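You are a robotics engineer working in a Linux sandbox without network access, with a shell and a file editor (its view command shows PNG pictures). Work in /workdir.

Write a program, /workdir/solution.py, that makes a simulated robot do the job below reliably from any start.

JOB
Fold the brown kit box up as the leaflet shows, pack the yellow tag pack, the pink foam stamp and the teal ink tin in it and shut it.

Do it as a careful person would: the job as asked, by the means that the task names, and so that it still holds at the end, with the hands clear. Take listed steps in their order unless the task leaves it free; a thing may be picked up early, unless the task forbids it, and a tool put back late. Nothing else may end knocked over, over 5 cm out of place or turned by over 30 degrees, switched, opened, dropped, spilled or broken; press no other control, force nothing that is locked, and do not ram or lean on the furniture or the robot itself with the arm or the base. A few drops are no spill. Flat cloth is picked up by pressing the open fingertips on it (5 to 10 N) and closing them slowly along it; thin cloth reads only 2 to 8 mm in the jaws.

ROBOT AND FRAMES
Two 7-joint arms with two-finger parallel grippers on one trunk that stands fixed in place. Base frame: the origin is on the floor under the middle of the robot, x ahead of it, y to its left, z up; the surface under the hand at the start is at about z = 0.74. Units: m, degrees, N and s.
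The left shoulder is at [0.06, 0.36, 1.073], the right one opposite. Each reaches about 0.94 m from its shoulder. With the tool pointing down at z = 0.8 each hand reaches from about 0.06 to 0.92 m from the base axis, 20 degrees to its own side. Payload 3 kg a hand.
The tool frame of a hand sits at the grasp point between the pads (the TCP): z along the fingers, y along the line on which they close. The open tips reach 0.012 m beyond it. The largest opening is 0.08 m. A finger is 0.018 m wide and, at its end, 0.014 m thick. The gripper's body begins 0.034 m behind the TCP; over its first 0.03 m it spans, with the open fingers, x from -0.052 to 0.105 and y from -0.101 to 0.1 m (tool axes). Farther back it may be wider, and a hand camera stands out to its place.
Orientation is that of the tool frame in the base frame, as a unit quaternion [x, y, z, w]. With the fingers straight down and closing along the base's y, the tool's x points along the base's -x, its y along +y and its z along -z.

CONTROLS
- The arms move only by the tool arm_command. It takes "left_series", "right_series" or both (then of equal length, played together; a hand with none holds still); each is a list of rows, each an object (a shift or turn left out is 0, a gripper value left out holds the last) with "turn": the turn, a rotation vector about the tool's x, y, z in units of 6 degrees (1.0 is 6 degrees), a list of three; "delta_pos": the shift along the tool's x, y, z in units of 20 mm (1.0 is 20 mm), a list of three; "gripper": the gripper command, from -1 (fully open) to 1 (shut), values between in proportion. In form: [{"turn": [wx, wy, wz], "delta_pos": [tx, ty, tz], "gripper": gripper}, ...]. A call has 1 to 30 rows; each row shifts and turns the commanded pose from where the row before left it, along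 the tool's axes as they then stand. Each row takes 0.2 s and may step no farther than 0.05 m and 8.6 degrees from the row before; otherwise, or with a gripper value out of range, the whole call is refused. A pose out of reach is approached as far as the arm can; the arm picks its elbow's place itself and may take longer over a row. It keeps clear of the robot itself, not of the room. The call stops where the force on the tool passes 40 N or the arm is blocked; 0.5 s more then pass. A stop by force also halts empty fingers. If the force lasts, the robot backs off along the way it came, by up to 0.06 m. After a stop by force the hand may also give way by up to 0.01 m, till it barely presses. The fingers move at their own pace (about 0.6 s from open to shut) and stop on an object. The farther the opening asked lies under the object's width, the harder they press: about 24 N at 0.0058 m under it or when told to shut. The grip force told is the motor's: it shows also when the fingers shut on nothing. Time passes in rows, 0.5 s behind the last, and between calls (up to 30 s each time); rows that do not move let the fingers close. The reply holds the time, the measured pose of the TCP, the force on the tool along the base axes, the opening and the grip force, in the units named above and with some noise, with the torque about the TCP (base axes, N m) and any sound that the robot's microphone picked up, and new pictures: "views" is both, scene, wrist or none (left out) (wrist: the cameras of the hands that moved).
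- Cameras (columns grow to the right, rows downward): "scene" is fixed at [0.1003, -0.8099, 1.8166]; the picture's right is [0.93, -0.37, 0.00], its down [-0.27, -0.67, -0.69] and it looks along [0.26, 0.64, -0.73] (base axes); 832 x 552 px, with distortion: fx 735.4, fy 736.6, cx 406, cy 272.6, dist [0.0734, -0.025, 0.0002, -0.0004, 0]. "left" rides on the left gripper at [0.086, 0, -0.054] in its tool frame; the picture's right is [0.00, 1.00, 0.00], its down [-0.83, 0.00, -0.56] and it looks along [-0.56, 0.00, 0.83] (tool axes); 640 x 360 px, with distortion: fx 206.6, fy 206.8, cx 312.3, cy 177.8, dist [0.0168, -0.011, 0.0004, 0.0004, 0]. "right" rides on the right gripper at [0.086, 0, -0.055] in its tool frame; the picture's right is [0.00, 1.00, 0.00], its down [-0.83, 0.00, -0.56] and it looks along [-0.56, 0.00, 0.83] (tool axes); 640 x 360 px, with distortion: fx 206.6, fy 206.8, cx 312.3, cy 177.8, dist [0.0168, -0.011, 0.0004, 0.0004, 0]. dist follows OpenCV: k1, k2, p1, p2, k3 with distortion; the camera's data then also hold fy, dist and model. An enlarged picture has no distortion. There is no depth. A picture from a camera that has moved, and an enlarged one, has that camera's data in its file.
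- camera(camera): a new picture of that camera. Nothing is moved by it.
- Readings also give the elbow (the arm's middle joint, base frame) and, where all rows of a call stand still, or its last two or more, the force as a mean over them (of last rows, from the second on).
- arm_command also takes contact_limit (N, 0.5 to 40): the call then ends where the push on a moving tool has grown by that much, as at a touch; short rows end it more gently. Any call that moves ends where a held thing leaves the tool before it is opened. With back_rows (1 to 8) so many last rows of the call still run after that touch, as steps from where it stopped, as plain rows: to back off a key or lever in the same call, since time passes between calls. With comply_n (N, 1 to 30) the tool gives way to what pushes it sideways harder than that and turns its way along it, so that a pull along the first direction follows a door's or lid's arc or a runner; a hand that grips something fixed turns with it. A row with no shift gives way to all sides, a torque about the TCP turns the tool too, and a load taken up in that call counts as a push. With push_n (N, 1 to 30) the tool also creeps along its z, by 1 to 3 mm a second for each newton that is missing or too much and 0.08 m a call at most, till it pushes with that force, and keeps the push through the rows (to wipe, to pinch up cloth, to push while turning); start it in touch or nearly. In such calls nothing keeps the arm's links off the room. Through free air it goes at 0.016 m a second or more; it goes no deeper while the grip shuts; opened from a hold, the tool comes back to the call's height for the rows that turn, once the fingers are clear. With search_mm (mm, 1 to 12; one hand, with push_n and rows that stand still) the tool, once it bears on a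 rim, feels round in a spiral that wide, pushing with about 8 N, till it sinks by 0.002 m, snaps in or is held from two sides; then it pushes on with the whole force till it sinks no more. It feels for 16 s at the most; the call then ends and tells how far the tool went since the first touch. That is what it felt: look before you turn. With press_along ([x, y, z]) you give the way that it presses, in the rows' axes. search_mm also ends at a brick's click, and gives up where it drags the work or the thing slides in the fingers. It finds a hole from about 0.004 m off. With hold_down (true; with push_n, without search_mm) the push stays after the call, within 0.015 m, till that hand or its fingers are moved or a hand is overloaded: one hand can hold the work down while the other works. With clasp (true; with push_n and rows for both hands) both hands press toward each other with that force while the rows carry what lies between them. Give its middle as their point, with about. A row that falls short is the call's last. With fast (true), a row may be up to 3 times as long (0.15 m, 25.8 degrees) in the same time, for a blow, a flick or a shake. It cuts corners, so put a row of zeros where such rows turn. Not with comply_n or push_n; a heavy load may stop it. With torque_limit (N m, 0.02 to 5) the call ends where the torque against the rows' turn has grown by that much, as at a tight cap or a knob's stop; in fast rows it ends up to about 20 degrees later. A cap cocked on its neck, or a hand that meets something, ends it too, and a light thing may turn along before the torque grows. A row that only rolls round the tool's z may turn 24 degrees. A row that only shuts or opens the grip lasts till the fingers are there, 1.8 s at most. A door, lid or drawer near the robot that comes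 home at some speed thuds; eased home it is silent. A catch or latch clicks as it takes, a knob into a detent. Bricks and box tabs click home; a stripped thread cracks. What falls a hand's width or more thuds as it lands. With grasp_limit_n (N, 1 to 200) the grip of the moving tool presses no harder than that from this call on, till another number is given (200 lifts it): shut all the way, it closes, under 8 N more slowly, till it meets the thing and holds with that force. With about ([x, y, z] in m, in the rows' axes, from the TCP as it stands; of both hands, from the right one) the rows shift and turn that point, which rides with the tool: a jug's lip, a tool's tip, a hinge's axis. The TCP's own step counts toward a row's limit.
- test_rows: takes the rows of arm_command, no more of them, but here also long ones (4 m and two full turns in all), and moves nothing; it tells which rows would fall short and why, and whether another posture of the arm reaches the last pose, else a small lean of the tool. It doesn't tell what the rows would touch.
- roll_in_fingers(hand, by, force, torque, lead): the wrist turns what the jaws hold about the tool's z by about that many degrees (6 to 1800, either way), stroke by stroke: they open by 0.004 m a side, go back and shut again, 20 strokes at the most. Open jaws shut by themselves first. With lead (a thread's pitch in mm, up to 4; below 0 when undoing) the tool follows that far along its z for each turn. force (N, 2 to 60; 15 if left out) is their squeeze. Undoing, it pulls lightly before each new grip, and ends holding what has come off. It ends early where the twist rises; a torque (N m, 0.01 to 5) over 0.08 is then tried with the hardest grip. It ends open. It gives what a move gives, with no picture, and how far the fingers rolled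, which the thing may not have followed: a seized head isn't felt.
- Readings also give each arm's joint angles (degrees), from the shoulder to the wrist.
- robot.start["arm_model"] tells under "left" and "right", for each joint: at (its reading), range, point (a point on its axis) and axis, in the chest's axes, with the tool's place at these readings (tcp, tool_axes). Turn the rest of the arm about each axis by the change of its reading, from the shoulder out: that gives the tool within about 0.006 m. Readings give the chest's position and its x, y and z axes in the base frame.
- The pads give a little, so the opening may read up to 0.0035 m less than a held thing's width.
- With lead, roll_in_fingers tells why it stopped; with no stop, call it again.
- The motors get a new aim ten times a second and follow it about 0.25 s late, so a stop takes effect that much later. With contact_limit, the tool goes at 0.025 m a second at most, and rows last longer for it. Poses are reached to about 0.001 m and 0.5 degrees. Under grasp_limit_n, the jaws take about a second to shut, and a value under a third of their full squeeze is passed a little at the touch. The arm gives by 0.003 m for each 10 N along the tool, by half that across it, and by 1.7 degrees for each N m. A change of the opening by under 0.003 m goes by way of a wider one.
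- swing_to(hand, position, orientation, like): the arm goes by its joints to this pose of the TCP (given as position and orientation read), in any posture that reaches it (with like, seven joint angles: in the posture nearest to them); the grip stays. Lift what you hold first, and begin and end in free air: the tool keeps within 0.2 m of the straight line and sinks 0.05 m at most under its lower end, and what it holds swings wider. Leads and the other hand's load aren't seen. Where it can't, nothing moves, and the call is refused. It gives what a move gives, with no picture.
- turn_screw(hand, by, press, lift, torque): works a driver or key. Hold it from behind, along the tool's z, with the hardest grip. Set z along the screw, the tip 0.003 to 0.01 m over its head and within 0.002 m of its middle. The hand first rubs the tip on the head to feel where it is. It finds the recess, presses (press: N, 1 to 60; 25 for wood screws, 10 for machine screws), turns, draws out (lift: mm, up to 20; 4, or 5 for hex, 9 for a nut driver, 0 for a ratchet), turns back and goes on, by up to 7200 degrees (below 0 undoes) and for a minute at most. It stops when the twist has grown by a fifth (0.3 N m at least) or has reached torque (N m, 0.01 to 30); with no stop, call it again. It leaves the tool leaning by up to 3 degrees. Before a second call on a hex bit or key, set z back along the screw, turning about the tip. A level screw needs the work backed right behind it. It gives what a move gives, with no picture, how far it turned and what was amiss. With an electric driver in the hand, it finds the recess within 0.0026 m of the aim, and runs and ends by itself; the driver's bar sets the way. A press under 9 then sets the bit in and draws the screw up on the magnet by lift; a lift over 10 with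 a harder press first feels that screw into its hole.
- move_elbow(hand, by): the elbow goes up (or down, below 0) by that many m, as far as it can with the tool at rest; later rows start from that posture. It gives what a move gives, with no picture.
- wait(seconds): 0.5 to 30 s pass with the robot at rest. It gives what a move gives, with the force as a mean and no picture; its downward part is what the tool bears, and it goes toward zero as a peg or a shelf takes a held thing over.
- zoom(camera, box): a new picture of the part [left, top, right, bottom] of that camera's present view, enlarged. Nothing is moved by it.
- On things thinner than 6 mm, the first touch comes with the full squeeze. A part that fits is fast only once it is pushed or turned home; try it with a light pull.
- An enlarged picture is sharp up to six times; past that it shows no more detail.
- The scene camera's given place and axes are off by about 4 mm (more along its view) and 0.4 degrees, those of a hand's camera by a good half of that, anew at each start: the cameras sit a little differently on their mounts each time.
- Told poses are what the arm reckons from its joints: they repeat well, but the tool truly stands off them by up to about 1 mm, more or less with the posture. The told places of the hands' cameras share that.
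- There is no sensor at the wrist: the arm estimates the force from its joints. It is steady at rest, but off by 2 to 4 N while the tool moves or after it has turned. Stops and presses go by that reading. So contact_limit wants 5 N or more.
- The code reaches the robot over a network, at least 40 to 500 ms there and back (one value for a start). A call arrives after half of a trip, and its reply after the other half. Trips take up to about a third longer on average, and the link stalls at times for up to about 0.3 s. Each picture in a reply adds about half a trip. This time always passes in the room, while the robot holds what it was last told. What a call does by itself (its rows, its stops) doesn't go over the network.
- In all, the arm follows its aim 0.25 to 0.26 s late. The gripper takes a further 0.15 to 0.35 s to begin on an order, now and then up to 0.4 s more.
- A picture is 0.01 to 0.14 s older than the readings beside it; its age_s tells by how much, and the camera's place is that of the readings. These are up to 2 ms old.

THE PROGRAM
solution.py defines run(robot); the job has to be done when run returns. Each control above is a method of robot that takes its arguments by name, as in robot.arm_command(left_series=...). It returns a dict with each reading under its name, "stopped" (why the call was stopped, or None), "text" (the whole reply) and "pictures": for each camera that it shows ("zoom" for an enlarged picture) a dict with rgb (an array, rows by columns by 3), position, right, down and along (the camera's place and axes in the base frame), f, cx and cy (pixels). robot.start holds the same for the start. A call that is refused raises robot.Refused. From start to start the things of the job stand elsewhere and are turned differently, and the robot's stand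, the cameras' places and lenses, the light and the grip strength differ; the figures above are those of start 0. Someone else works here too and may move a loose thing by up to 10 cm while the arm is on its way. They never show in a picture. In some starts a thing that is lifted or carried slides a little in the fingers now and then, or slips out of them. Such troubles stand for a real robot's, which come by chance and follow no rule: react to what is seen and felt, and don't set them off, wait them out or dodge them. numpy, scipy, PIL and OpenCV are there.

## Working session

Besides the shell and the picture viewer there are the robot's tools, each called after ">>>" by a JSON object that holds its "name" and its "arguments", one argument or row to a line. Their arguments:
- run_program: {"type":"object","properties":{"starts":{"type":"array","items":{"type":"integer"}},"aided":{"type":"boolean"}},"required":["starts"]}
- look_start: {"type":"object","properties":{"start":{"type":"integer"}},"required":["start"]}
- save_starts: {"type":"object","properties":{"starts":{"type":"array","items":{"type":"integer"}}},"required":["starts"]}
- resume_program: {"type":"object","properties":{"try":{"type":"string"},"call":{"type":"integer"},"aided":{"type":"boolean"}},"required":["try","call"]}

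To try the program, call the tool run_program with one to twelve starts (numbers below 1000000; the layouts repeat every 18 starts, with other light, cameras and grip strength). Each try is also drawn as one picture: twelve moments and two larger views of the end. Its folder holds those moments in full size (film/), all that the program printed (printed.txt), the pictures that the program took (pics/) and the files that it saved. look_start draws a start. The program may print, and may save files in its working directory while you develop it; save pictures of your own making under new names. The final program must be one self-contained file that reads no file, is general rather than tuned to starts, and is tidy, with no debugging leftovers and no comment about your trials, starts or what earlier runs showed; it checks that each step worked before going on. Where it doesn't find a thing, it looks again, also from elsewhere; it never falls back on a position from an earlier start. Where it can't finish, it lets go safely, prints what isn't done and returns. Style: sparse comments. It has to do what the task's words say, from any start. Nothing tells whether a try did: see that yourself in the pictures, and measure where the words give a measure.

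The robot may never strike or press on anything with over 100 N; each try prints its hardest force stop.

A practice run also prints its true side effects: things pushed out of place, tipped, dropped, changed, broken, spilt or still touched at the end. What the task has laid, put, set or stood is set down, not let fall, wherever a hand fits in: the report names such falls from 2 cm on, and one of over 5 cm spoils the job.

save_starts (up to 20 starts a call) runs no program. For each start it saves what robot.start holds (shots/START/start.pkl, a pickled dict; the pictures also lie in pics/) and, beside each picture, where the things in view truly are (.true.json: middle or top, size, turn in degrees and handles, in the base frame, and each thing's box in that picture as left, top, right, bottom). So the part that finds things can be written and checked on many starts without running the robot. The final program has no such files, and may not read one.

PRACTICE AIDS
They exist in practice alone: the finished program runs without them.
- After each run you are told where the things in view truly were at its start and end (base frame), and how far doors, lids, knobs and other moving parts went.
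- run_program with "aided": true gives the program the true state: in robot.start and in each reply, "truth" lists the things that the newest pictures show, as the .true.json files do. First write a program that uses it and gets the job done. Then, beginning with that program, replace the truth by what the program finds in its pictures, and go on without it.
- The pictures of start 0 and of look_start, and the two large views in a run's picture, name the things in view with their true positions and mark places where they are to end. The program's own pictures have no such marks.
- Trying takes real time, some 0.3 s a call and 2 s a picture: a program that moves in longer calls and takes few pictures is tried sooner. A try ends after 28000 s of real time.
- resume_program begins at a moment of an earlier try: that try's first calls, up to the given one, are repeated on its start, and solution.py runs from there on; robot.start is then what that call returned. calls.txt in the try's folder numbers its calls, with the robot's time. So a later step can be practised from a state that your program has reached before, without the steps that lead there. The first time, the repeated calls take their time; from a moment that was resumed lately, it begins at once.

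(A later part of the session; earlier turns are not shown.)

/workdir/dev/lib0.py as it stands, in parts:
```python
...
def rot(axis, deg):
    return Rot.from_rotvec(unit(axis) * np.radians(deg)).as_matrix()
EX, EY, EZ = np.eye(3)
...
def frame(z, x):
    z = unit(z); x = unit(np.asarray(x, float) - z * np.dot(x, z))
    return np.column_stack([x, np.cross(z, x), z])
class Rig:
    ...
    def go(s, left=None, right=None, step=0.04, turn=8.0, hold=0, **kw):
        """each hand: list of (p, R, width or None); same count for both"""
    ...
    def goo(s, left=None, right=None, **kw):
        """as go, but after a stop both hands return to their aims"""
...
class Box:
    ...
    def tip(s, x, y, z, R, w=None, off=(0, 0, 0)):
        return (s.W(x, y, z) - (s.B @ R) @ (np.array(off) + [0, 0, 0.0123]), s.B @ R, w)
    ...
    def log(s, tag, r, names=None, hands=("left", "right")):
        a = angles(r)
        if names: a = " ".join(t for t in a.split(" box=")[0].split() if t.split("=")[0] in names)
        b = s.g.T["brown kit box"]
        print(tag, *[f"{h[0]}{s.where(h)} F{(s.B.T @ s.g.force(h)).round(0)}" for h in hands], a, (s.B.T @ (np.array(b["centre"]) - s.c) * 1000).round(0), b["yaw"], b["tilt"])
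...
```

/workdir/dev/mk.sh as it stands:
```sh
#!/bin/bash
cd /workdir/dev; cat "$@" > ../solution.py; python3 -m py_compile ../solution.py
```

>>> {"name": "run_program", "arguments": {
  "starts": [3],
  "aided": true
}}

```text
start 3: the program ran to its end; ended at 118 s after 44 calls; force stops 0; side effects: kit box is still touched; picture: runs/015_start3/film.png
truly, at the start (base frame, m): brown kit box middle [0.609, -0.034, 0.747], turned -177.0 degrees; yellow tag pack middle [0.66, 0.283, 0.755], turned 99.0 degrees; brown kit box inside top [0.609, -0.035, 0.749], turned -177.0 degrees; pink foam stamp middle [0.553, 0.217, 0.756], turned -99.0 degrees; teal ink tin middle [0.542, 0.294, 0.756], turned -83.0 degrees; brown kit box right side middle [0.491, -0.039, 0.747], turned to 0.0 degrees (shut 90.0, open 0.0); brown kit box right front ear middle [0.486, 0.068, 0.747], turned to -0.0 degrees (shut 90.0, open 0.0); brown kit box right back ear middle [0.496, -0.147, 0.747], turned to 0.0 degrees (shut 90.0, open 0.0); brown kit box inner wall middle [0.601, 0.134, 0.747], turned to -0.0 degrees (shut 90.0, open 0.0); brown kit box wall top middle [0.602, 0.104, 0.747], turned to -0.0 degrees (shut 90.0, open 0.0); brown kit box front wall middle [0.604, 0.074, 0.747], turned to -0.0 degrees (shut 90.0, open 0.0); brown kit box back wall middle [0.614, -0.142, 0.747], turned to -0.0 degrees (shut 90.0, open 0.0); brown kit box right lid wing middle [0.512, -0.253, 0.747], turned to 0.0 degrees (shut 90.0, open 0.0); brown kit box left front ear middle [0.722, 0.079, 0.747], turned to -0.0 degrees (shut 90.0, open 0.0); brown kit box lid middle [0.619, -0.245, 0.747], turned to 0.0 degrees (shut 90.0, open 0.0); black work board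 middle [0.7, -0.051, 0.743], turned -87.0 degrees
truly, at the end (base frame, m): brown kit box middle [0.571, -0.039, 0.747], turned -174.0 degrees; yellow tag pack middle [0.66, 0.283, 0.755], turned 99.0 degrees; brown kit box inside top [0.571, -0.041, 0.749], turned -174.0 degrees; pink foam stamp middle [0.553, 0.217, 0.756], turned -99.0 degrees; teal ink tin middle [0.542, 0.294, 0.756], turned -83.0 degrees; brown kit box front wall middle [0.56, 0.069, 0.748], turned to 0.6 degrees (shut 90.0, open 0.0); brown kit box right back ear middle [0.465, -0.158, 0.748], turned to 0.0 degrees (shut 90.0, open 0.0); brown kit box wall top middle [0.557, 0.098, 0.748], turned to -0.0 degrees (shut 90.0, open 0.0); brown kit box right side middle [0.454, -0.051, 0.748], turned to 0.9 degrees (shut 90.0, open 0.0); brown kit box inner wall middle [0.554, 0.128, 0.748], turned to -0.0 degrees (shut 90.0, open 0.0); brown kit box back wall middle [0.582, -0.147, 0.747], turned to 0.0 degrees (shut 90.0, open 0.0); brown kit box left front ear middle [0.677, 0.08, 0.748], turned to 0.6 degrees (shut 90.0, open 0.0); brown kit box right front ear middle [0.442, 0.056, 0.748], turned to 0.3 degrees (shut 90.0, open 0.0); brown kit box left side middle [0.689, -0.027, 0.747], turned to 0.0 degrees (shut 90.0, open 0.0); black work board middle [0.7, -0.051, 0.743], turned -87.0 degrees; brown kit box right lid wing middle [0.487, -0.264, 0.748], turned to 0.0 degrees (shut 90.0, open 0.0)
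truly, parts that move: brown kit box right side turns from 90 (shut) to 0 (open) degrees: 0 at the start, 0 to 5.2 on the way, 0.9 at the end; brown kit box right front ear turns from 90 (shut) to 0 (open) degrees: -0 at the start, -0 to 0.3 on the way, 0.3 at the end; brown kit box right back ear turns from 90 (shut) to 0 (open) degrees: 0 at the start, 0 to 0 on the way, 0 at the end; brown kit box inner wall turns from 90 (shut) to 0 (open) degrees: -0 at the start, -0 to -0 on the way, -0 at the end; brown kit box wall top turns from 90 (shut) to 0 (open) degrees: -0 at the start, -0 to -0 on the way, -0 at the end; brown kit box front wall turns from 90 (shut) to 0 (open) degrees: -0 at the start, -0 to 0.7 on the way, 0.6 at the end; brown kit box back wall turns from 90 (shut) to 0 (open) degrees: -0 at the start, -0.5 to -0 on the way, 0 at the end; brown kit box right lid wing turns from 90 (shut) to 0 (open) degrees: 0 at the start, 0 to 0 on the way, 0 at the end
press l[ 0.5 -0.2  5.1] F[-3.  2.  8.] Rs=0 [0. 0. 1.] -177.0 0
drag l[-67.3  -0.3   5.4] F[ 4.  1. 11.] Rs=0 [-41.  -2.   1.] -175.0 0
hold l[ 1.3 64.6  4. ] F[-3.  3.  9.] Rs=0 [ 1. -0.  1.] -175.0 0
1
low l[ 1.8 64.2  4. ] F[-2.  2.  8.] r[-110.6  -65.1    4.3] F[-1.  2.  1.] Rs=0 [ 1. -1.  1.] -175.0 0
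push l[ 2. 64.  4.] F[-1.  2.  8.] r[-102.2  -66.     2.2] F[-4.  1.  2.] Rs=0 [ 2. -1.  1.] -175.0 0
th 8 l[ 2.8 64.3  4.2] F[0. 1. 7.] r[-101.2  -65.5    7.9] F[-5. -2. -2.] Rs=5 [ 3. -1.  2.] -175.0 0
th 16 l[ 3.3 64.1  4.1] F[2. 0. 6.] r[-98.3 -65.2  16.7] F[-3.  2.  0.] Rs=1 [ 4. -1.  1.] -174.0 0
th 24 l[ 3.3 64.1  4.1] F[1. 1. 7.] r[-95.3 -64.7  23.1] F[-1.  2.  0.] Rs=1 [ 4. -1.  1.] -174.0 0
th 32 l[ 3.3 64.1  4.1] F[1. 0. 7.] r[-92.7 -65.3  29.8] F[-1.  3. -0.] Rs=1 [ 4. -1.  1.] -174.0 0
off Rs=1 [ 4. -1.  1.] -174.0 0
push l[ 3.2 64.1  4.1] F[2. 1. 7.] r[-101.   -64.9    2.2] F[-4.  0. -0.] Rs=0 [ 4. -1.  1.] -174.0 0
th 20 l[ 3.  64.2  4.1] F[1. 1. 8.] r[-96.9 -65.   15.3] F[-2.  2. -1.] Rs=1 [ 4. -1.  1.] -174.0 0
th 30 l[ 3.  64.2  4.1] F[1. 0. 7.] r[-93.7 -64.7  23. ] F[-0.  2. -0.] Rs=1 [ 4. -1.  1.] -174.0 0
th 45 l[ 2.9 64.2  4.1] F[1. 1. 8.] r[-85.8 -65.4  31.5] F[-0.  1.  0.] Rs=1 [ 4. -1.  1.] -174.0 0
th 60 l[ 2.9 64.2  4.1] F[1. 1. 8.] r[-75.7 -65.2  38.5] F[-1.  2.  1.] Rs=1 [ 4. -1.  1.] -174.0 0
off Rs=1 [ 4. -1.  1.] -174.0 0
x -0.093 l[ 2.9 64.2  4.1] F[1. 1. 8.] r[-53.2 -64.8  36.1] F[-0.  0.  0.] Rs=1 Rfe=0 [ 4. -1.  1.] -174.0 0
off Rs=1 [ 4. -1.  1.] -174.0 0
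wait Rs=1 [ 4. -1.  1.] -174.0 0
x -0.08 l[ 2.8 64.1  4.1] F[1. 0. 8.] r[-40.2 -64.9  37.1] F[-1.  1.  0.] Rs=1 Rfe=0 [ 4. -1.  1.] -174.0 0
off Rs=1 [ 4. -1.  1.] -174.0 0
wait Rs=1 [ 4. -1.  1.] -174.0 0
x -0.065 l[ 2.7 64.   4.1] F[1. 0. 8.] r[-24.3 -65.3  37.1] F[-1.  2.  0.] Rs=1 Rfe=0 [ 4. -1.  1.] -174.0 0
off Rs=1 [ 4. -1.  1.] -174.0 0
wait Rs=1 [ 4. -1.  1.] -174.0 0
x -0.052 l[ 2.7 64.   4.1] F[1. 1. 8.] r[-11.8 -65.   37.3] F[-2.  3. -1.] Rs=1 Rfe=0 [ 4. -1.  1.] -174.0 0
off Rs=1 [ 4. -1.  1.] -174.0 0
wait Rs=1 [ 4. -1.  1.] -174.0 0
wait Rs=1 [ 4. -1.  1.] -174.0 0
```

```bash
cd /workdir/dev && cat > e9.py <<'EOF'
def run(robot):
    g = Rig(robot); b = Box(g); tip = b.tip
    F = frame(-EZ, -EY)
    sg = 1 if (F[:, 1] @ EX) > 0 else -1     # tool y of the inner finger
    L = 0.0535; XH = -0.0914; T = 0.0137
    XP = XH - L - 0.002 + 0.08 + T
    def pry(th, dz, w=None, w0=None, roll=None):
        t = np.radians(th)
        E = np.array([XH - L * np.cos(t), L * np.sin(t)]); P = np.array([XP - 0.001, 0.003])
        d = P - E; D = np.linalg.norm(d); phi = np.degrees(np.arctan2(-d[1], d[0]))
        if roll is not None: phi = roll
        R = rot(EY, phi) @ F
        return tip(XP - (0 if w0 else 0.001), 0, 0.003 - dz, R, w, off=(0, sg * ((w0 or D - T) / 2 + T), 0))
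    g.go(left=tip(0.0, 0.3, 0.2, frame(-EZ, EY), 0.0), right=tip(-0.1, 0, 0.12, F, 0.08))
    r = g.go(right=pry(0, -0.006, w0=0.08, roll=-2.7), views="both")
    r = g.goo(right=pry(0, 0.007, w0=0.08, roll=-2.7), step=0.002, hold=1); b.log("press", r, ["Rs"], ["right"])
    r = g.goo(right=pry(0, 0.007, 0.0, roll=-2.7), hold=6, grasp_limit_n=12); b.log(f"grip {r['right_width']} {r['right_finger_force']}", r, ["Rs"], ["right"])
    for th in (5, 10, 15, 20, 30, 40, 50):
        r = g.goo(right=pry(th, 0.007), step=0.003, turn=1.5); b.log(f"th {th} w {r['right_width']} T {np.array(r['right_wrist_torque'])}", r, ["Rs", "Rfe", "Rbe"], ["right"])
    r = g.goo(right=pry(50, 0.0), step=0.003, turn=1.5, views="scene"); b.log(f"ease", r, ["Rs"], ["right"])
    r = g.goo(right=(None, None, 0.08), hold=4); b.log("open", r, ["Rs"], ["right"])
    r = g.goo(right=(g.cmd["right"][0] + [-0.02, 0, 0.03], None), step=0.005); b.log("off", r, ["Rs"], ["right"])
    r = g.goo(right=(g.cmd["right"][0] + [0, 0, 0.05], None), step=0.02); b.log("off", r, ["Rs"], ["right"])
    for s in (3, 10, 30): b.log("wait", robot.wait(seconds=s), ["Rs"], [])
EOF
./mk.sh lib0.py e9.py
```

```text
(no output)
```

>>> {"name": "run_program", "arguments": {
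  "starts": [3],
  "aided": true
}}

```text
start 3: the program ran to its end; ended at 76 s after 18 calls; force stops 0; side effects: none; picture: runs/016_start3/film.png
truly, at the start (base frame, m): brown kit box middle [0.609, -0.034, 0.747], turned -177.0 degrees; yellow tag pack middle [0.66, 0.283, 0.755], turned 99.0 degrees; brown kit box inside top [0.609, -0.035, 0.749], turned -177.0 degrees; pink foam stamp middle [0.553, 0.217, 0.756], turned -99.0 degrees; teal ink tin middle [0.542, 0.294, 0.756], turned -83.0 degrees; brown kit box right side middle [0.491, -0.039, 0.747], turned to 0.0 degrees (shut 90.0, open 0.0); brown kit box right front ear middle [0.486, 0.068, 0.747], turned to -0.0 degrees (shut 90.0, open 0.0); brown kit box right back ear middle [0.496, -0.147, 0.747], turned to 0.0 degrees (shut 90.0, open 0.0); brown kit box inner wall middle [0.601, 0.134, 0.747], turned to -0.0 degrees (shut 90.0, open 0.0); brown kit box wall top middle [0.602, 0.104, 0.747], turned to -0.0 degrees (shut 90.0, open 0.0); brown kit box front wall middle [0.604, 0.074, 0.747], turned to -0.0 degrees (shut 90.0, open 0.0); brown kit box back wall middle [0.614, -0.142, 0.747], turned to -0.0 degrees (shut 90.0, open 0.0); brown kit box right lid wing middle [0.512, -0.253, 0.747], turned to 0.0 degrees (shut 90.0, open 0.0); brown kit box left front ear middle [0.722, 0.079, 0.747], turned to -0.0 degrees (shut 90.0, open 0.0); brown kit box lid middle [0.619, -0.245, 0.747], turned to 0.0 degrees (shut 90.0, open 0.0); black work board middle [0.7, -0.051, 0.743], turned -87.0 degrees
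truly, at the end (base frame, m): brown kit box middle [0.608, -0.032, 0.747], turned -177.0 degrees; yellow tag pack middle [0.66, 0.283, 0.755], turned 99.0 degrees; brown kit box inside top [0.608, -0.034, 0.749], turned -177.0 degrees; pink foam stamp middle [0.553, 0.217, 0.756], turned -99.0 degrees; teal ink tin middle [0.542, 0.294, 0.756], turned -83.0 degrees; brown kit box right side middle [0.49, -0.038, 0.748], turned to 0.5 degrees (shut 90.0, open 0.0); brown kit box right back ear middle [0.496, -0.146, 0.748], turned to 0.1 degrees (shut 90.0, open 0.0); brown kit box right front ear middle [0.484, 0.069, 0.748], turned to 0.1 degrees (shut 90.0, open 0.0); brown kit box back wall middle [0.614, -0.14, 0.747], turned to 0.0 degrees (shut 90.0, open 0.0); brown kit box front wall middle [0.602, 0.076, 0.748], turned to 0.1 degrees (shut 90.0, open 0.0); brown kit box wall top middle [0.601, 0.106, 0.748], turned to 0.0 degrees (shut 90.0, open 0.0); brown kit box inner wall middle [0.599, 0.135, 0.748], turned to 0.0 degrees (shut 90.0, open 0.0); black work board middle [0.7, -0.051, 0.743], turned -87.0 degrees; brown kit box right lid wing middle [0.512, -0.252, 0.748], turned to 0.0 degrees (shut 90.0, open 0.0); brown kit box left side middle [0.726, -0.026, 0.748], turned to 0.1 degrees (shut 90.0, open 0.0); brown kit box lid middle [0.619, -0.243, 0.747], turned to -0.0 degrees (shut 90.0, open 0.0)
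truly, parts that move: brown kit box right side turns from 90 (shut) to 0 (open) degrees: 0 at the start, 0 to 15.4 on the way, 0.5 at the end; brown kit box right front ear turns from 90 (shut) to 0 (open) degrees: -0 at the start, -0 to 0.1 on the way, 0.1 at the end; brown kit box right back ear turns from 90 (shut) to 0 (open) degrees: 0 at the start, 0 to 0.1 on the way, 0.1 at the end; brown kit box inner wall turns from 90 (shut) to 0 (open) degrees: -0 at the start, -0 to -0 on the way, 0 at the end; brown kit box wall top turns from 90 (shut) to 0 (open) degrees: -0 at the start, -0 to -0 on the way, 0 at the end; brown kit box front wall turns from 90 (shut) to 0 (open) degrees: -0 at the start, -0 to 0.1 on the way, 0.1 at the end; brown kit box back wall turns from 90 (shut) to 0 (open) degrees: -0 at the start, -0 to 0.1 on the way, 0 at the end; brown kit box right lid wing turns from 90 (shut) to 0 (open) degrees: 0 at the start, 0 to 0 on the way, 0 at the end
press r[-107.4   -0.     1.6] F[-5. -3. 20.] Rs=0 [0. 0. 1.] -177.0 0
grip 0.075 10.2 r[-108.9    0.6    1.5] F[-8. -4. 20.] Rs=0 [-2.  1.  1.] -177.0 0
th 5 w 0.0734 T [ 0.04 -0.55  0.32] r[-106.4    1.6    2.8] F[-3.  2. 12.] Rs=3 Rfe=0 Rbe=0 [1. 1. 1.] -178.0 0
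th 10 w 0.0728 T [-0.11 -0.67  0.42] r[-106.1    1.5    4.8] F[-3.  2. 10.] Rs=7 Rfe=0 Rbe=0 [1. 1. 1.] -177.0 0
th 15 w 0.0711 T [-0.15 -0.75  0.34] r[-105.     1.4    7.1] F[-5.  2.  9.] Rs=11 Rfe=0 Rbe=0 [3. 1. 1.] -177.0 0
th 20 w 0.0706 T [-0.01 -0.69  0.15] r[-104.4    1.6    9.2] F[-4.  2.  9.] Rs=15 Rfe=0 Rbe=0 [3. 1. 1.] -177.0 0
th 30 w 0.0546 T [-0.08 -0.26  0.39] r[-100.4    1.4   12.8] F[1. 2. 8.] Rs=0 Rfe=0 Rbe=0 [0. 1. 1.] -177.0 0
th 40 w 0.0305 T [ 0.04 -0.08  0.47] r[-100.1    0.2   14.3] F[-2.  2. -0.] Rs=0 Rfe=0 Rbe=0 [-6.  1.  1.] -177.0 0
th 50 w 0.0022 T [0.16 0.2  0.32] r[-96.4  -0.3  17.8] F[-1. -0. -2.] Rs=0 Rfe=0 Rbe=0 [-7.  1.  1.] -177.0 0
ease r[-96.8  -0.3  24.8] F[-1.  1. -2.] Rs=0 [-7.  1.  1.] -177.0 0
open r[-96.6   0.7  27.4] F[-3.  1.  5.] Rs=0 [-1.  2.  1.] -177.0 0
off r[-117.1    0.8   54.6] F[-1.  0. -1.] Rs=0 [-1.  2.  1.] -177.0 0
off r[-117.4    0.7  104.9] F[-0.  1. -1.] Rs=0 [-1.  2.  1.] -177.0 0
wait Rs=0 [-1.  2.  1.] -177.0 0
wait Rs=0 [-1.  2.  1.] -177.0 0
wait Rs=0 [-1.  2.  1.] -177.0 0
```

```bash
cd /workdir/dev && python3 - <<'EOF'
s=open('e9.py').read()
a=s.index('    r = g.goo(right=pry(0, 0.007, w0'); e=s.index('    r = g.goo(right=(None, None, 0.08)')
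s=s[:a]+'''    r = g.goo(right=pry(0, 0.008, w0=0.08, roll=-2.7), step=0.002, hold=1); b.log("press", r, ["Rs"], ["right"])
    r = g.goo(right=pry(0, 0.008, 0.0, roll=-2.7), hold=5, grasp_limit_n=22); b.log(f"grip {r['right_width']} {r['right_finger_force']}", r, ["Rs"], ["right"])
    for th in (8, 16, 22, 28, 34, 42, 50):
        r = g.goo(right=pry(th, 0.011), step=0.003, turn=2); b.log(f"th {th} w {r['right_width']} T {np.array(r['right_wrist_torque'])}", r, ["Rs", "Rfe", "Rbe"], ["right"])
        robot.zoom(camera="right", box=[150, 180, 470, 360])
    r = g.goo(right=pry(50, 0.003), step=0.003, turn=1.5, views="scene"); b.log(f"ease", r, ["Rs"], ["right"])
'''+s[e:]
open('e9.py','w').write(s)
EOF
./mk.sh lib0.py e9.py
```

```text
(no output)
```

>>> {"name": "run_program", "arguments": {
  "starts": [3],
  "aided": true
}}

```text
start 3: the program ran to its end; ended at 75 s after 25 calls; force stops 0; side effects: none; picture: runs/017_start3/film.png
truly, at the start (base frame, m): brown kit box middle [0.609, -0.034, 0.747], turned -177.0 degrees; yellow tag pack middle [0.66, 0.283, 0.755], turned 99.0 degrees; brown kit box inside top [0.609, -0.035, 0.749], turned -177.0 degrees; pink foam stamp middle [0.553, 0.217, 0.756], turned -99.0 degrees; teal ink tin middle [0.542, 0.294, 0.756], turned -83.0 degrees; brown kit box right side middle [0.491, -0.039, 0.747], turned to 0.0 degrees (shut 90.0, open 0.0); brown kit box right front ear middle [0.486, 0.068, 0.747], turned to -0.0 degrees (shut 90.0, open 0.0); brown kit box right back ear middle [0.496, -0.147, 0.747], turned to 0.0 degrees (shut 90.0, open 0.0); brown kit box inner wall middle [0.601, 0.134, 0.747], turned to -0.0 degrees (shut 90.0, open 0.0); brown kit box wall top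 middle [0.602, 0.104, 0.747], turned to -0.0 degrees (shut 90.0, open 0.0); brown kit box front wall middle [0.604, 0.074, 0.747], turned to -0.0 degrees (shut 90.0, open 0.0); brown kit box back wall middle [0.614, -0.142, 0.747], turned to -0.0 degrees (shut 90.0, open 0.0); brown kit box right lid wing middle [0.512, -0.253, 0.747], turned to 0.0 degrees (shut 90.0, open 0.0); brown kit box left front ear middle [0.722, 0.079, 0.747], turned to -0.0 degrees (shut 90.0, open 0.0); brown kit box lid middle [0.619, -0.245, 0.747], turned to 0.0 degrees (shut 90.0, open 0.0); black work board middle [0.7, -0.051, 0.743], turned -87.0 degrees
truly, at the end (base frame, m): brown kit box middle [0.628, -0.031, 0.747], turned -178.0 degrees; yellow tag pack middle [0.66, 0.283, 0.755], turned 99.0 degrees; brown kit box inside top [0.628, -0.033, 0.749], turned -178.0 degrees; pink foam stamp middle [0.553, 0.217, 0.756], turned -99.0 degrees; teal ink tin middle [0.542, 0.294, 0.756], turned -83.0 degrees; brown kit box right side middle [0.51, -0.036, 0.748], turned to 0.3 degrees (shut 90.0, open 0.0); brown kit box right back ear middle [0.515, -0.143, 0.748], turned to 0.2 degrees (shut 90.0, open 0.0); brown kit box right front ear middle [0.506, 0.072, 0.748], turned to 0.2 degrees (shut 90.0, open 0.0); brown kit box back wall middle [0.633, -0.139, 0.747], turned to -0.0 degrees (shut 90.0, open 0.0); brown kit box front wall middle [0.624, 0.077, 0.748], turned to 0.1 degrees (shut 90.0, open 0.0); brown kit box wall top middle [0.623, 0.107, 0.748], turned to -0.0 degrees (shut 90.0, open 0.0); black work board middle [0.7, -0.051, 0.743], turned -87.0 degrees; brown kit box right lid wing middle [0.53, -0.25, 0.748], turned to 0.1 degrees (shut 90.0, open 0.0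); brown kit box inner wall middle [0.621, 0.136, 0.748], turned to -0.0 degrees (shut 90.0, open 0.0); brown kit box lid middle [0.637, -0.242, 0.747], turned to 0.0 degrees (shut 90.0, open 0.0); brown kit box left side middle [0.746, -0.026, 0.748], turned to 0.1 degrees (shut 90.0, open 0.0)
truly, parts that move: brown kit box right side turns from 90 (shut) to 0 (open) degrees: 0 at the start, 0 to 13.1 on the way, 0.3 at the end; brown kit box right front ear turns from 90 (shut) to 0 (open) degrees: -0 at the start, -0 to 0.2 on the way, 0.2 at the end; brown kit box right back ear turns from 90 (shut) to 0 (open) degrees: 0 at the start, 0 to 0.2 on the way, 0.2 at the end; brown kit box inner wall turns from 90 (shut) to 0 (open) degrees: -0 at the start, -0 to -0 on the way, -0 at the end; brown kit box wall top turns from 90 (shut) to 0 (open) degrees: -0 at the start, -0 to -0 on the way, -0 at the end; brown kit box front wall turns from 90 (shut) to 0 (open) degrees: -0 at the start, -0 to 0.1 on the way, 0.1 at the end; brown kit box back wall turns from 90 (shut) to 0 (open) degrees: -0 at the start, -0 to 0.1 on the way, -0 at the end; brown kit box right lid wing turns from 90 (shut) to 0 (open) degrees: 0 at the start, 0 to 0.1 on the way, 0.1 at the end
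press r[-107.1   -0.1    1.5] F[-6. -4. 22.] Rs=0 [0. 0. 1.] -177.0 0
grip 0.047 19.1 r[-109.6    2.2    1.7] F[-14.  -1.  23.] Rs=0 [11.  0.  1.] -178.0 0
th 8 w 0.0434 T [ 0.07 -0.58  0.37] r[-104.8    2.6    3.7] F[-5.  2. 15.] Rs=4 Rfe=0 Rbe=0 [17.  1.  1.] -178.0 0
th 16 w 0.0426 T [-0.1  -0.47  0.6 ] r[-104.9    2.3    6.5] F[-6.  0. 15.] Rs=9 Rfe=0 Rbe=0 [17.  1.  1.] -178.0 0
th 22 w 0.0414 T [-0.08 -0.53  0.18] r[-104.6    2.2    8.6] F[-9.  1. 13.] Rs=13 Rfe=0 Rbe=0 [18.  1.  1.] -178.0 0
th 28 w 0.0 T [ 0.02 -0.04  0.44] r[-102.9   -0.3    6.1] F[-1.  0.  2.] Rs=-0 Rfe=0 Rbe=0 [10.  1.  1.] -177.0 0
th 34 w 0.0 T [0.02 0.07 0.35] r[-101.8    0.5    7.8] F[ 0.  1. -1.] Rs=0 Rfe=0 Rbe=0 [10.  1.  1.] -177.0 0
th 42 w 0.0 T [0.03 0.03 0.34] r[-99.4   0.1  11.7] F[-1.  2. -1.] Rs=0 Rfe=0 Rbe=0 [10.  1.  1.] -177.0 0
th 50 w 0.0 T [0.07 0.16 0.4 ] r[-96.4   0.1  14.4] F[-2.  0. -2.] Rs=0 Rfe=0 Rbe=0 [10.  1.  1.] -177.0 0
ease r[-96.6  -0.2  22.7] F[-1. -1. -2.] Rs=0 [10.  1.  1.] -177.0 0
open r[-96.3   0.8  26.6] F[-4.  1.  9.] Rs=0 [19.  2.  1.] -178.0 0
off r[-116.2    0.4   52.2] F[-1.  0.  0.] Rs=0 [19.  2.  1.] -178.0 0
off r[-116.7    0.8  102.4] F[ 0.  0. -2.] Rs=0 [19.  2.  1.] -178.0 0
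wait Rs=0 [19.  2.  1.] -178.0 0
wait Rs=0 [19.  2.  1.] -178.0 0
wait Rs=0 [19.  2.  1.] -178.0 0
```

```bash
cd /workdir; ls; ls dev runs; cat dev/lib0.py; cat dev/e9.py; cat dev/mk.sh
```

```text
__pycache__
dev
pics
runs
shots
solution.py
start0
dev:
e1.py
e2.py
e3.py
e4.py
e5.py
e6.py
e7.py
e8.py
e9.py
lib0.py
mk.sh
rect.py
sheet.py

runs:
002_start1
003_start3
004_start3
005_start3
006_start3
007_start3
008_start3
009_start3
010_start3
011_start3
012_start3
013_start3
014_start3
015_start3
016_start3
017_start3
import numpy as np, cv2, time
from scipy.spatial.transform import Rotation as Rot
np.set_printoptions(precision=4, suppress=True, linewidth=200)
def unit(v):
    v = np.asarray(v, float); return v / np.linalg.norm(v)
def rot(axis, deg):
    return Rot.from_rotvec(unit(axis) * np.radians(deg)).as_matrix()
EX, EY, EZ = np.eye(3)
DOWN = np.diag([-1.0, 1.0, -1.0])
def frame(z, x):
    z = unit(z); x = unit(np.asarray(x, float) - z * np.dot(x, z))
    return np.column_stack([x, np.cross(z, x), z])
class Rig:
    def __init__(s, robot):
        s.robot = robot; s.r = robot.start; s.cmd = {}; s.T = {}
        s.note(robot.start)
        for h in ("left", "right"): s.sync(h)
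    def note(s, r):
        if "left_position" in r: s.r = r
        for t in (r.get("truth") or []):
            if isinstance(t, dict): s.T[t["name"]] = t
        return r
    def pose(s, h):
        return np.array(s.r[h + "_position"], float), Rot.from_quat(s.r[h + "_orientation"]).as_matrix()
    def sync(s, h): s.cmd[h] = s.pose(h)
    def force(s, h): return np.array(s.r[h + "_force"])
    def go(s, left=None, right=None, step=0.04, turn=8.0, hold=0, **kw):
        """each hand: list of (p, R, width or None); same count for both"""
        ways = {h: (w if isinstance(w, list) else [w]) for h, w in (("left", left), ("right", right)) if w is not None}
        n = max(len(w) for w in ways.values())
        rows = {h: [] for h in ways}; cur = {h: s.cmd[h] for h in ways}
        for i in range(n):
            tg = {}; k = 1
            for h, w in ways.items():
                e = w[min(i, len(w) - 1)]
                p = cur[h][0] if e[0] is None else np.array(e[0], float)
                R = cur[h][1] if e[1] is None else e[1]
                g = e[2] if len(e) > 2 else None
                rv = Rot.from_matrix(cur[h][1].T @ R).as_rotvec()
                tg[h] = (p, R, g, rv)
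                k = max(k, int(np.ceil(np.linalg.norm(p - cur[h][0]) / step - 1e-6)), int(np.ceil(np.degrees(np.linalg.norm(rv)) / turn - 1e-6)))
            for h, (p, R, g, rv) in tg.items():
                p0, R0 = cur[h]
                for j in range(k):
                    Rj = R0 @ Rot.from_rotvec(rv * j / k).as_matrix()
                    row = {"delta_pos": (Rj.T @ (p - p0) / k / 0.02).tolist(), "turn": (np.degrees(rv) / k / 6).tolist()}
                    if g is not None: row["gripper"] = float(np.clip(1 - g / 0.04, -1, 1))
                    rows[h].append(row)
                cur[h] = (p, R)
        for h in rows: rows[h] += [{"delta_pos": [0, 0, 0]} for _ in range(hold)]
        m = len(next(iter(rows.values())))
        for a in range(0, m, 30):
            k2 = dict(kw)
            if a + 30 < m: k2.pop("views", None)
            r = s.note(s.robot.arm_command(**{h + "_series": rows[h][a:a + 30] for h in rows}, **k2))
            extra = [l for l in r["text"].split("\n") if not l.startswith(("time", "left_", "right_", "chest", "left joints", "right joints", "stops so far"))]
            if extra and not r["stopped"]: print("TEXT", extra)
            if "short" in r["text"] and not r["stopped"]: raise RuntimeError("short")
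            if r["stopped"]:
                print("STOPPED", r["stopped"][:90])
                for h in rows: s.sync(h)
                return r
        for h in rows: s.cmd[h] = cur[h]
        for h in rows:
            e = np.linalg.norm(s.pose(h)[0] - cur[h][0]); f = np.linalg.norm(s.force(h))
            if e > 0.004 + f * 0.0007:
                print("SHORT", h, round(e * 1000), round(f)); s.sync(h)
        return r
    def goo(s, left=None, right=None, **kw):
        """as go, but after a stop both hands return to their aims"""
        old = dict(s.cmd)
        r = s.go(left=left, right=right, **kw)
        for _ in range(2):
            if not r["stopped"]: break
            s.sync("left"); s.sync("right")
            last = lambda w, h: old[h] if w is None else (w[-1] if isinstance(w, list) else w)
            r = s.go(left=last(left, "left"), right=last(right, "right"), **{**kw, "step": min(kw.get("step", 0.04), 0.002)})
        return r
    def show(s, tag, hands=("left", "right")):
        o = tag
        for h in hands:
            p, R = s.pose(h)
            o += f" | {h[0]} p={p} e={(p - s.cmd[h][0]) * 1000} a={np.degrees(Rot.from_matrix(s.cmd[h][1].T @ R).magnitude()):.1f} F={s.force(h)} w={s.r[h + '_width']}"
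        print(o)
SHORT = {"left side": "Ls", "right side": "Rs", "left front ear": "Lfe", "right front ear": "Rfe", "front wall": "Fw", "wall top": "Wt", "inner wall": "Iw",
         "left back ear": "Lbe", "right back ear": "Rbe", "back wall": "Bw", "lid": "Lid", "left lid wing": "Lw", "right lid wing": "Rw", "lid flap": "Fl"}
def angles(r):
    T = {t["name"]: t for t in (r.get("truth") or [])}
    o = " ".join(f"{v}={T['brown kit box ' + k]['now']:.0f}" for k, v in SHORT.items() if "brown kit box " + k in T)
    b = T.get("brown kit box")
    if b: o += f" box={b['centre']} yaw={b['yaw']} tilt={b['tilt']}"
    return o
class Box:
    def __init__(s, g): s.g = g; s.update()
    def update(s):
        b = s.g.T["brown kit box"]; s.c = np.array([b["centre"][0], b["centre"][1], 0.746]); s.B = rot(EZ, b["yaw"] - 180)
    def W(s, x, y, z): return s.c + s.B @ np.array([x, y, z])
    def tip(s, x, y, z, R, w=None, off=(0, 0, 0)):
        return (s.W(x, y, z) - (s.B @ R) @ (np.array(off) + [0, 0, 0.0123]), s.B @ R, w)
    def where(s, h):
        p, R = s.g.pose(h); return (s.B.T @ (p + 0.0123 * R[:, 2] - s.c) * 1000).round(1)
    def log(s, tag, r, names=None, hands=("left", "right")):
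        a = angles(r)
        if names: a = " ".join(t for t in a.split(" box=")[0].split() if t.split("=")[0] in names)
        b = s.g.T["brown kit box"]
        print(tag, *[f"{h[0]}{s.where(h)} F{(s.B.T @ s.g.force(h)).round(0)}" for h in hands], a, (s.B.T @ (np.array(b["centre"]) - s.c) * 1000).round(0), b["yaw"], b["tilt"])
def one_row(cur, tg):
    return {"delta_pos": (cur[1].T @ (tg[0] - cur[0]) / 0.02).tolist(), "turn": (np.degrees(Rot.from_matrix(cur[1].T @ tg[1]).as_rotvec()) / 6).tolist()}
def probe(g, left, right):
    out = {}
    for h, w in (("left", left), ("right", right)):
        if w is None: continue
        cur = g.cmd[h]; rows = []
        for e in w: rows.append(one_row(cur, e)); cur = e[:2]
        out[h + "_series"] = rows
    return g.robot.test_rows(**out)
def run(robot):
    g = Rig(robot); b = Box(g); tip = b.tip
    F = frame(-EZ, -EY)
    sg = 1 if (F[:, 1] @ EX) > 0 else -1     # tool y of the inner finger
    L = 0.0535; XH = -0.0914; T = 0.0137
    XP = XH - L - 0.002 + 0.08 + T
    def pry(th, dz, w=None, w0=None, roll=None):
        t = np.radians(th)
        E = np.array([XH - L * np.cos(t), L * np.sin(t)]); P = np.array([XP - 0.001, 0.003])
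        d = P - E; D = np.linalg.norm(d); phi = np.degrees(np.arctan2(-d[1], d[0]))
        if roll is not None: phi = roll
        R = rot(EY, phi) @ F
        return tip(XP - (0 if w0 else 0.001), 0, 0.003 - dz, R, w, off=(0, sg * ((w0 or D - T) / 2 + T), 0))
    g.go(left=tip(0.0, 0.3, 0.2, frame(-EZ, EY), 0.0), right=tip(-0.1, 0, 0.12, F, 0.08))
    r = g.go(right=pry(0, -0.006, w0=0.08, roll=-2.7), views="both")
    r = g.goo(right=pry(0, 0.008, w0=0.08, roll=-2.7), step=0.002, hold=1); b.log("press", r, ["Rs"], ["right"])
    r = g.goo(right=pry(0, 0.008, 0.0, roll=-2.7), hold=5, grasp_limit_n=22); b.log(f"grip {r['right_width']} {r['right_finger_force']}", r, ["Rs"], ["right"])
    for th in (8, 16, 22, 28, 34, 42, 50):
        r = g.goo(right=pry(th, 0.011), step=0.003, turn=2); b.log(f"th {th} w {r['right_width']} T {np.array(r['right_wrist_torque'])}", r, ["Rs", "Rfe", "Rbe"], ["right"])
        robot.zoom(camera="right", box=[150, 180, 470, 360])
    r = g.goo(right=pry(50, 0.003), step=0.003, turn=1.5, views="scene"); b.log(f"ease", r, ["Rs"], ["right"])
    r = g.goo(right=(None, None, 0.08), hold=4); b.log("open", r, ["Rs"], ["right"])
    r = g.goo(right=(g.cmd["right"][0] + [-0.02, 0, 0.03], None), step=0.005); b.log("off", r, ["Rs"], ["right"])
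    r = g.goo(right=(g.cmd["right"][0] + [0, 0, 0.05], None), step=0.02); b.log("off", r, ["Rs"], ["right"])
    for s in (3, 10, 30): b.log("wait", robot.wait(seconds=s), ["Rs"], [])
#!/bin/bash
cd /workdir/dev; cat "$@" > ../solution.py; python3 -m py_compile ../solution.py
```

View /workdir/start0/pics/000_scene.png

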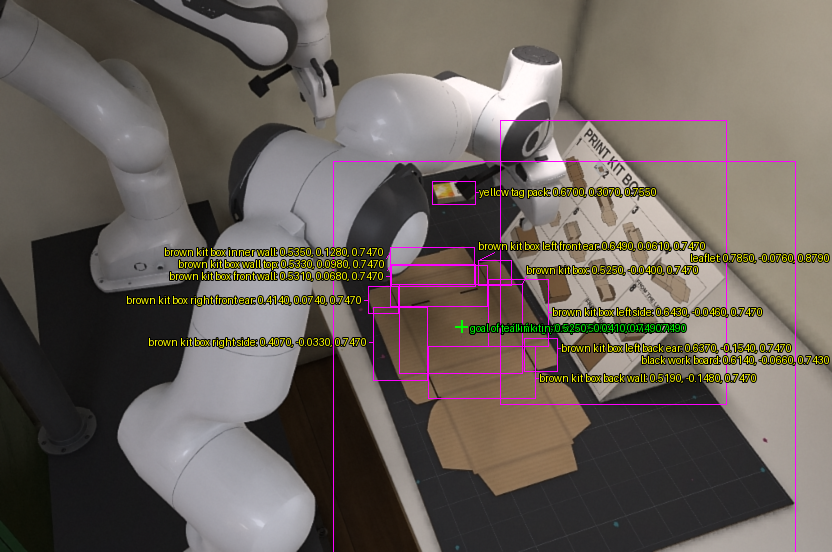

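```bash
cd /workdir; cat runs/017_start3/printed.txt; ls runs/017_start3/pics runs/002_start1/pics runs/003_start3/pics; cat dev/sheet.py; python3 dev/sheet.py 3 $(ls runs/017_start3/pics/*zoom*.png | head -6)
```

```text
press r[-107.1   -0.1    1.5] F[-6. -4. 22.] Rs=0 [0. 0. 1.] -177.0 0
grip 0.047 19.1 r[-109.6    2.2    1.7] F[-14.  -1.  23.] Rs=0 [11.  0.  1.] -178.0 0
th 8 w 0.0434 T [ 0.07 -0.58  0.37] r[-104.8    2.6    3.7] F[-5.  2. 15.] Rs=4 Rfe=0 Rbe=0 [17.  1.  1.] -178.0 0
th 16 w 0.0426 T [-0.1  -0.47  0.6 ] r[-104.9    2.3    6.5] F[-6.  0. 15.] Rs=9 Rfe=0 Rbe=0 [17.  1.  1.] -178.0 0
th 22 w 0.0414 T [-0.08 -0.53  0.18] r[-104.6    2.2    8.6] F[-9.  1. 13.] Rs=13 Rfe=0 Rbe=0 [18.  1.  1.] -178.0 0
th 28 w 0.0 T [ 0.02 -0.04  0.44] r[-102.9   -0.3    6.1] F[-1.  0.  2.] Rs=-0 Rfe=0 Rbe=0 [10.  1.  1.] -177.0 0
th 34 w 0.0 T [0.02 0.07 0.35] r[-101.8    0.5    7.8] F[ 0.  1. -1.] Rs=0 Rfe=0 Rbe=0 [10.  1.  1.] -177.0 0
th 42 w 0.0 T [0.03 0.03 0.34] r[-99.4   0.1  11.7] F[-1.  2. -1.] Rs=0 Rfe=0 Rbe=0 [10.  1.  1.] -177.0 0
th 50 w 0.0 T [0.07 0.16 0.4 ] r[-96.4   0.1  14.4] F[-2.  0. -2.] Rs=0 Rfe=0 Rbe=0 [10.  1.  1.] -177.0 0
ease r[-96.6  -0.2  22.7] F[-1. -1. -2.] Rs=0 [10.  1.  1.] -177.0 0
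open r[-96.3   0.8  26.6] F[-4.  1.  9.] Rs=0 [19.  2.  1.] -178.0 0
off r[-116.2    0.4   52.2] F[-1.  0.  0.] Rs=0 [19.  2.  1.] -178.0 0
off r[-116.7    0.8  102.4] F[ 0.  0. -2.] Rs=0 [19.  2.  1.] -178.0 0
wait Rs=0 [19.  2.  1.] -178.0 0
wait Rs=0 [19.  2.  1.] -178.0 0
wait Rs=0 [19.  2.  1.] -178.0 0
runs/002_start1/pics:
000_left.json
000_left.png
000_right.json
000_right.png
000_scene.json
000_scene.png
001_zoom.json
001_zoom.png
002_zoom.json
002_zoom.png
003_zoom.json
003_zoom.png
004_zoom.json
004_zoom.png
005_zoom.json
005_zoom.png

runs/003_start3/pics:
000_left.json
000_left.png
000_right.json
000_right.png
000_scene.json
000_scene.png
001_left.json
001_left.png
001_right.json
001_right.png
001_scene.json
001_scene.png
002_zoom.json
002_zoom.png
003_zoom.json
003_zoom.png
004_zoom.json
004_zoom.png
005_zoom.json
005_zoom.png
006_left.json
006_left.png
006_right.json
006_right.png
006_scene.json
006_scene.png
007_zoom.json
007_zoom.png
008_left.json
008_left.png
008_scene.json
008_scene.png
009_zoom.json
009_zoom.png
010_right.json
010_right.png

runs/017_start3/pics:
000_left.json
000_left.png
000_right.json
000_right.png
000_scene.json
000_scene.png
002_right.json
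002_right.png
002_scene.json
002_scene.png
007_zoom.json
007_zoom.png
009_zoom.json
009_zoom.png
012_zoom.json
012_zoom.png
014_zoom.json
014_zoom.png
016_zoom.json
016_zoom.png
018_zoom.json
018_zoom.png
021_zoom.json
021_zoom.png
022_scene.json
022_scene.png
import sys
from PIL import Image, ImageDraw
def sheet(files, cols, out='/tmp/s.png', w=None):
    ims=[Image.open(f).convert('RGB') for f in files]
    w=w or min(1664//cols, max(i.width for i in ims))
    ims=[i.resize((w,int(i.height*w/i.width)),Image.LANCZOS) for i in ims]
    h=max(i.height for i in ims)
    S=Image.new('RGB',(w*cols,h*((len(ims)+cols-1)//cols)))
    for k,(i,f) in enumerate(zip(ims,files)):
        ImageDraw.Draw(i).text((4,4),f.split('/')[-1],fill=(255,255,0))
        S.paste(i,(w*(k%cols),h*(k//cols)))
    S.save(out)
if __name__=='__main__':
    sheet(sys.argv[2:],int(sys.argv[1]))
```

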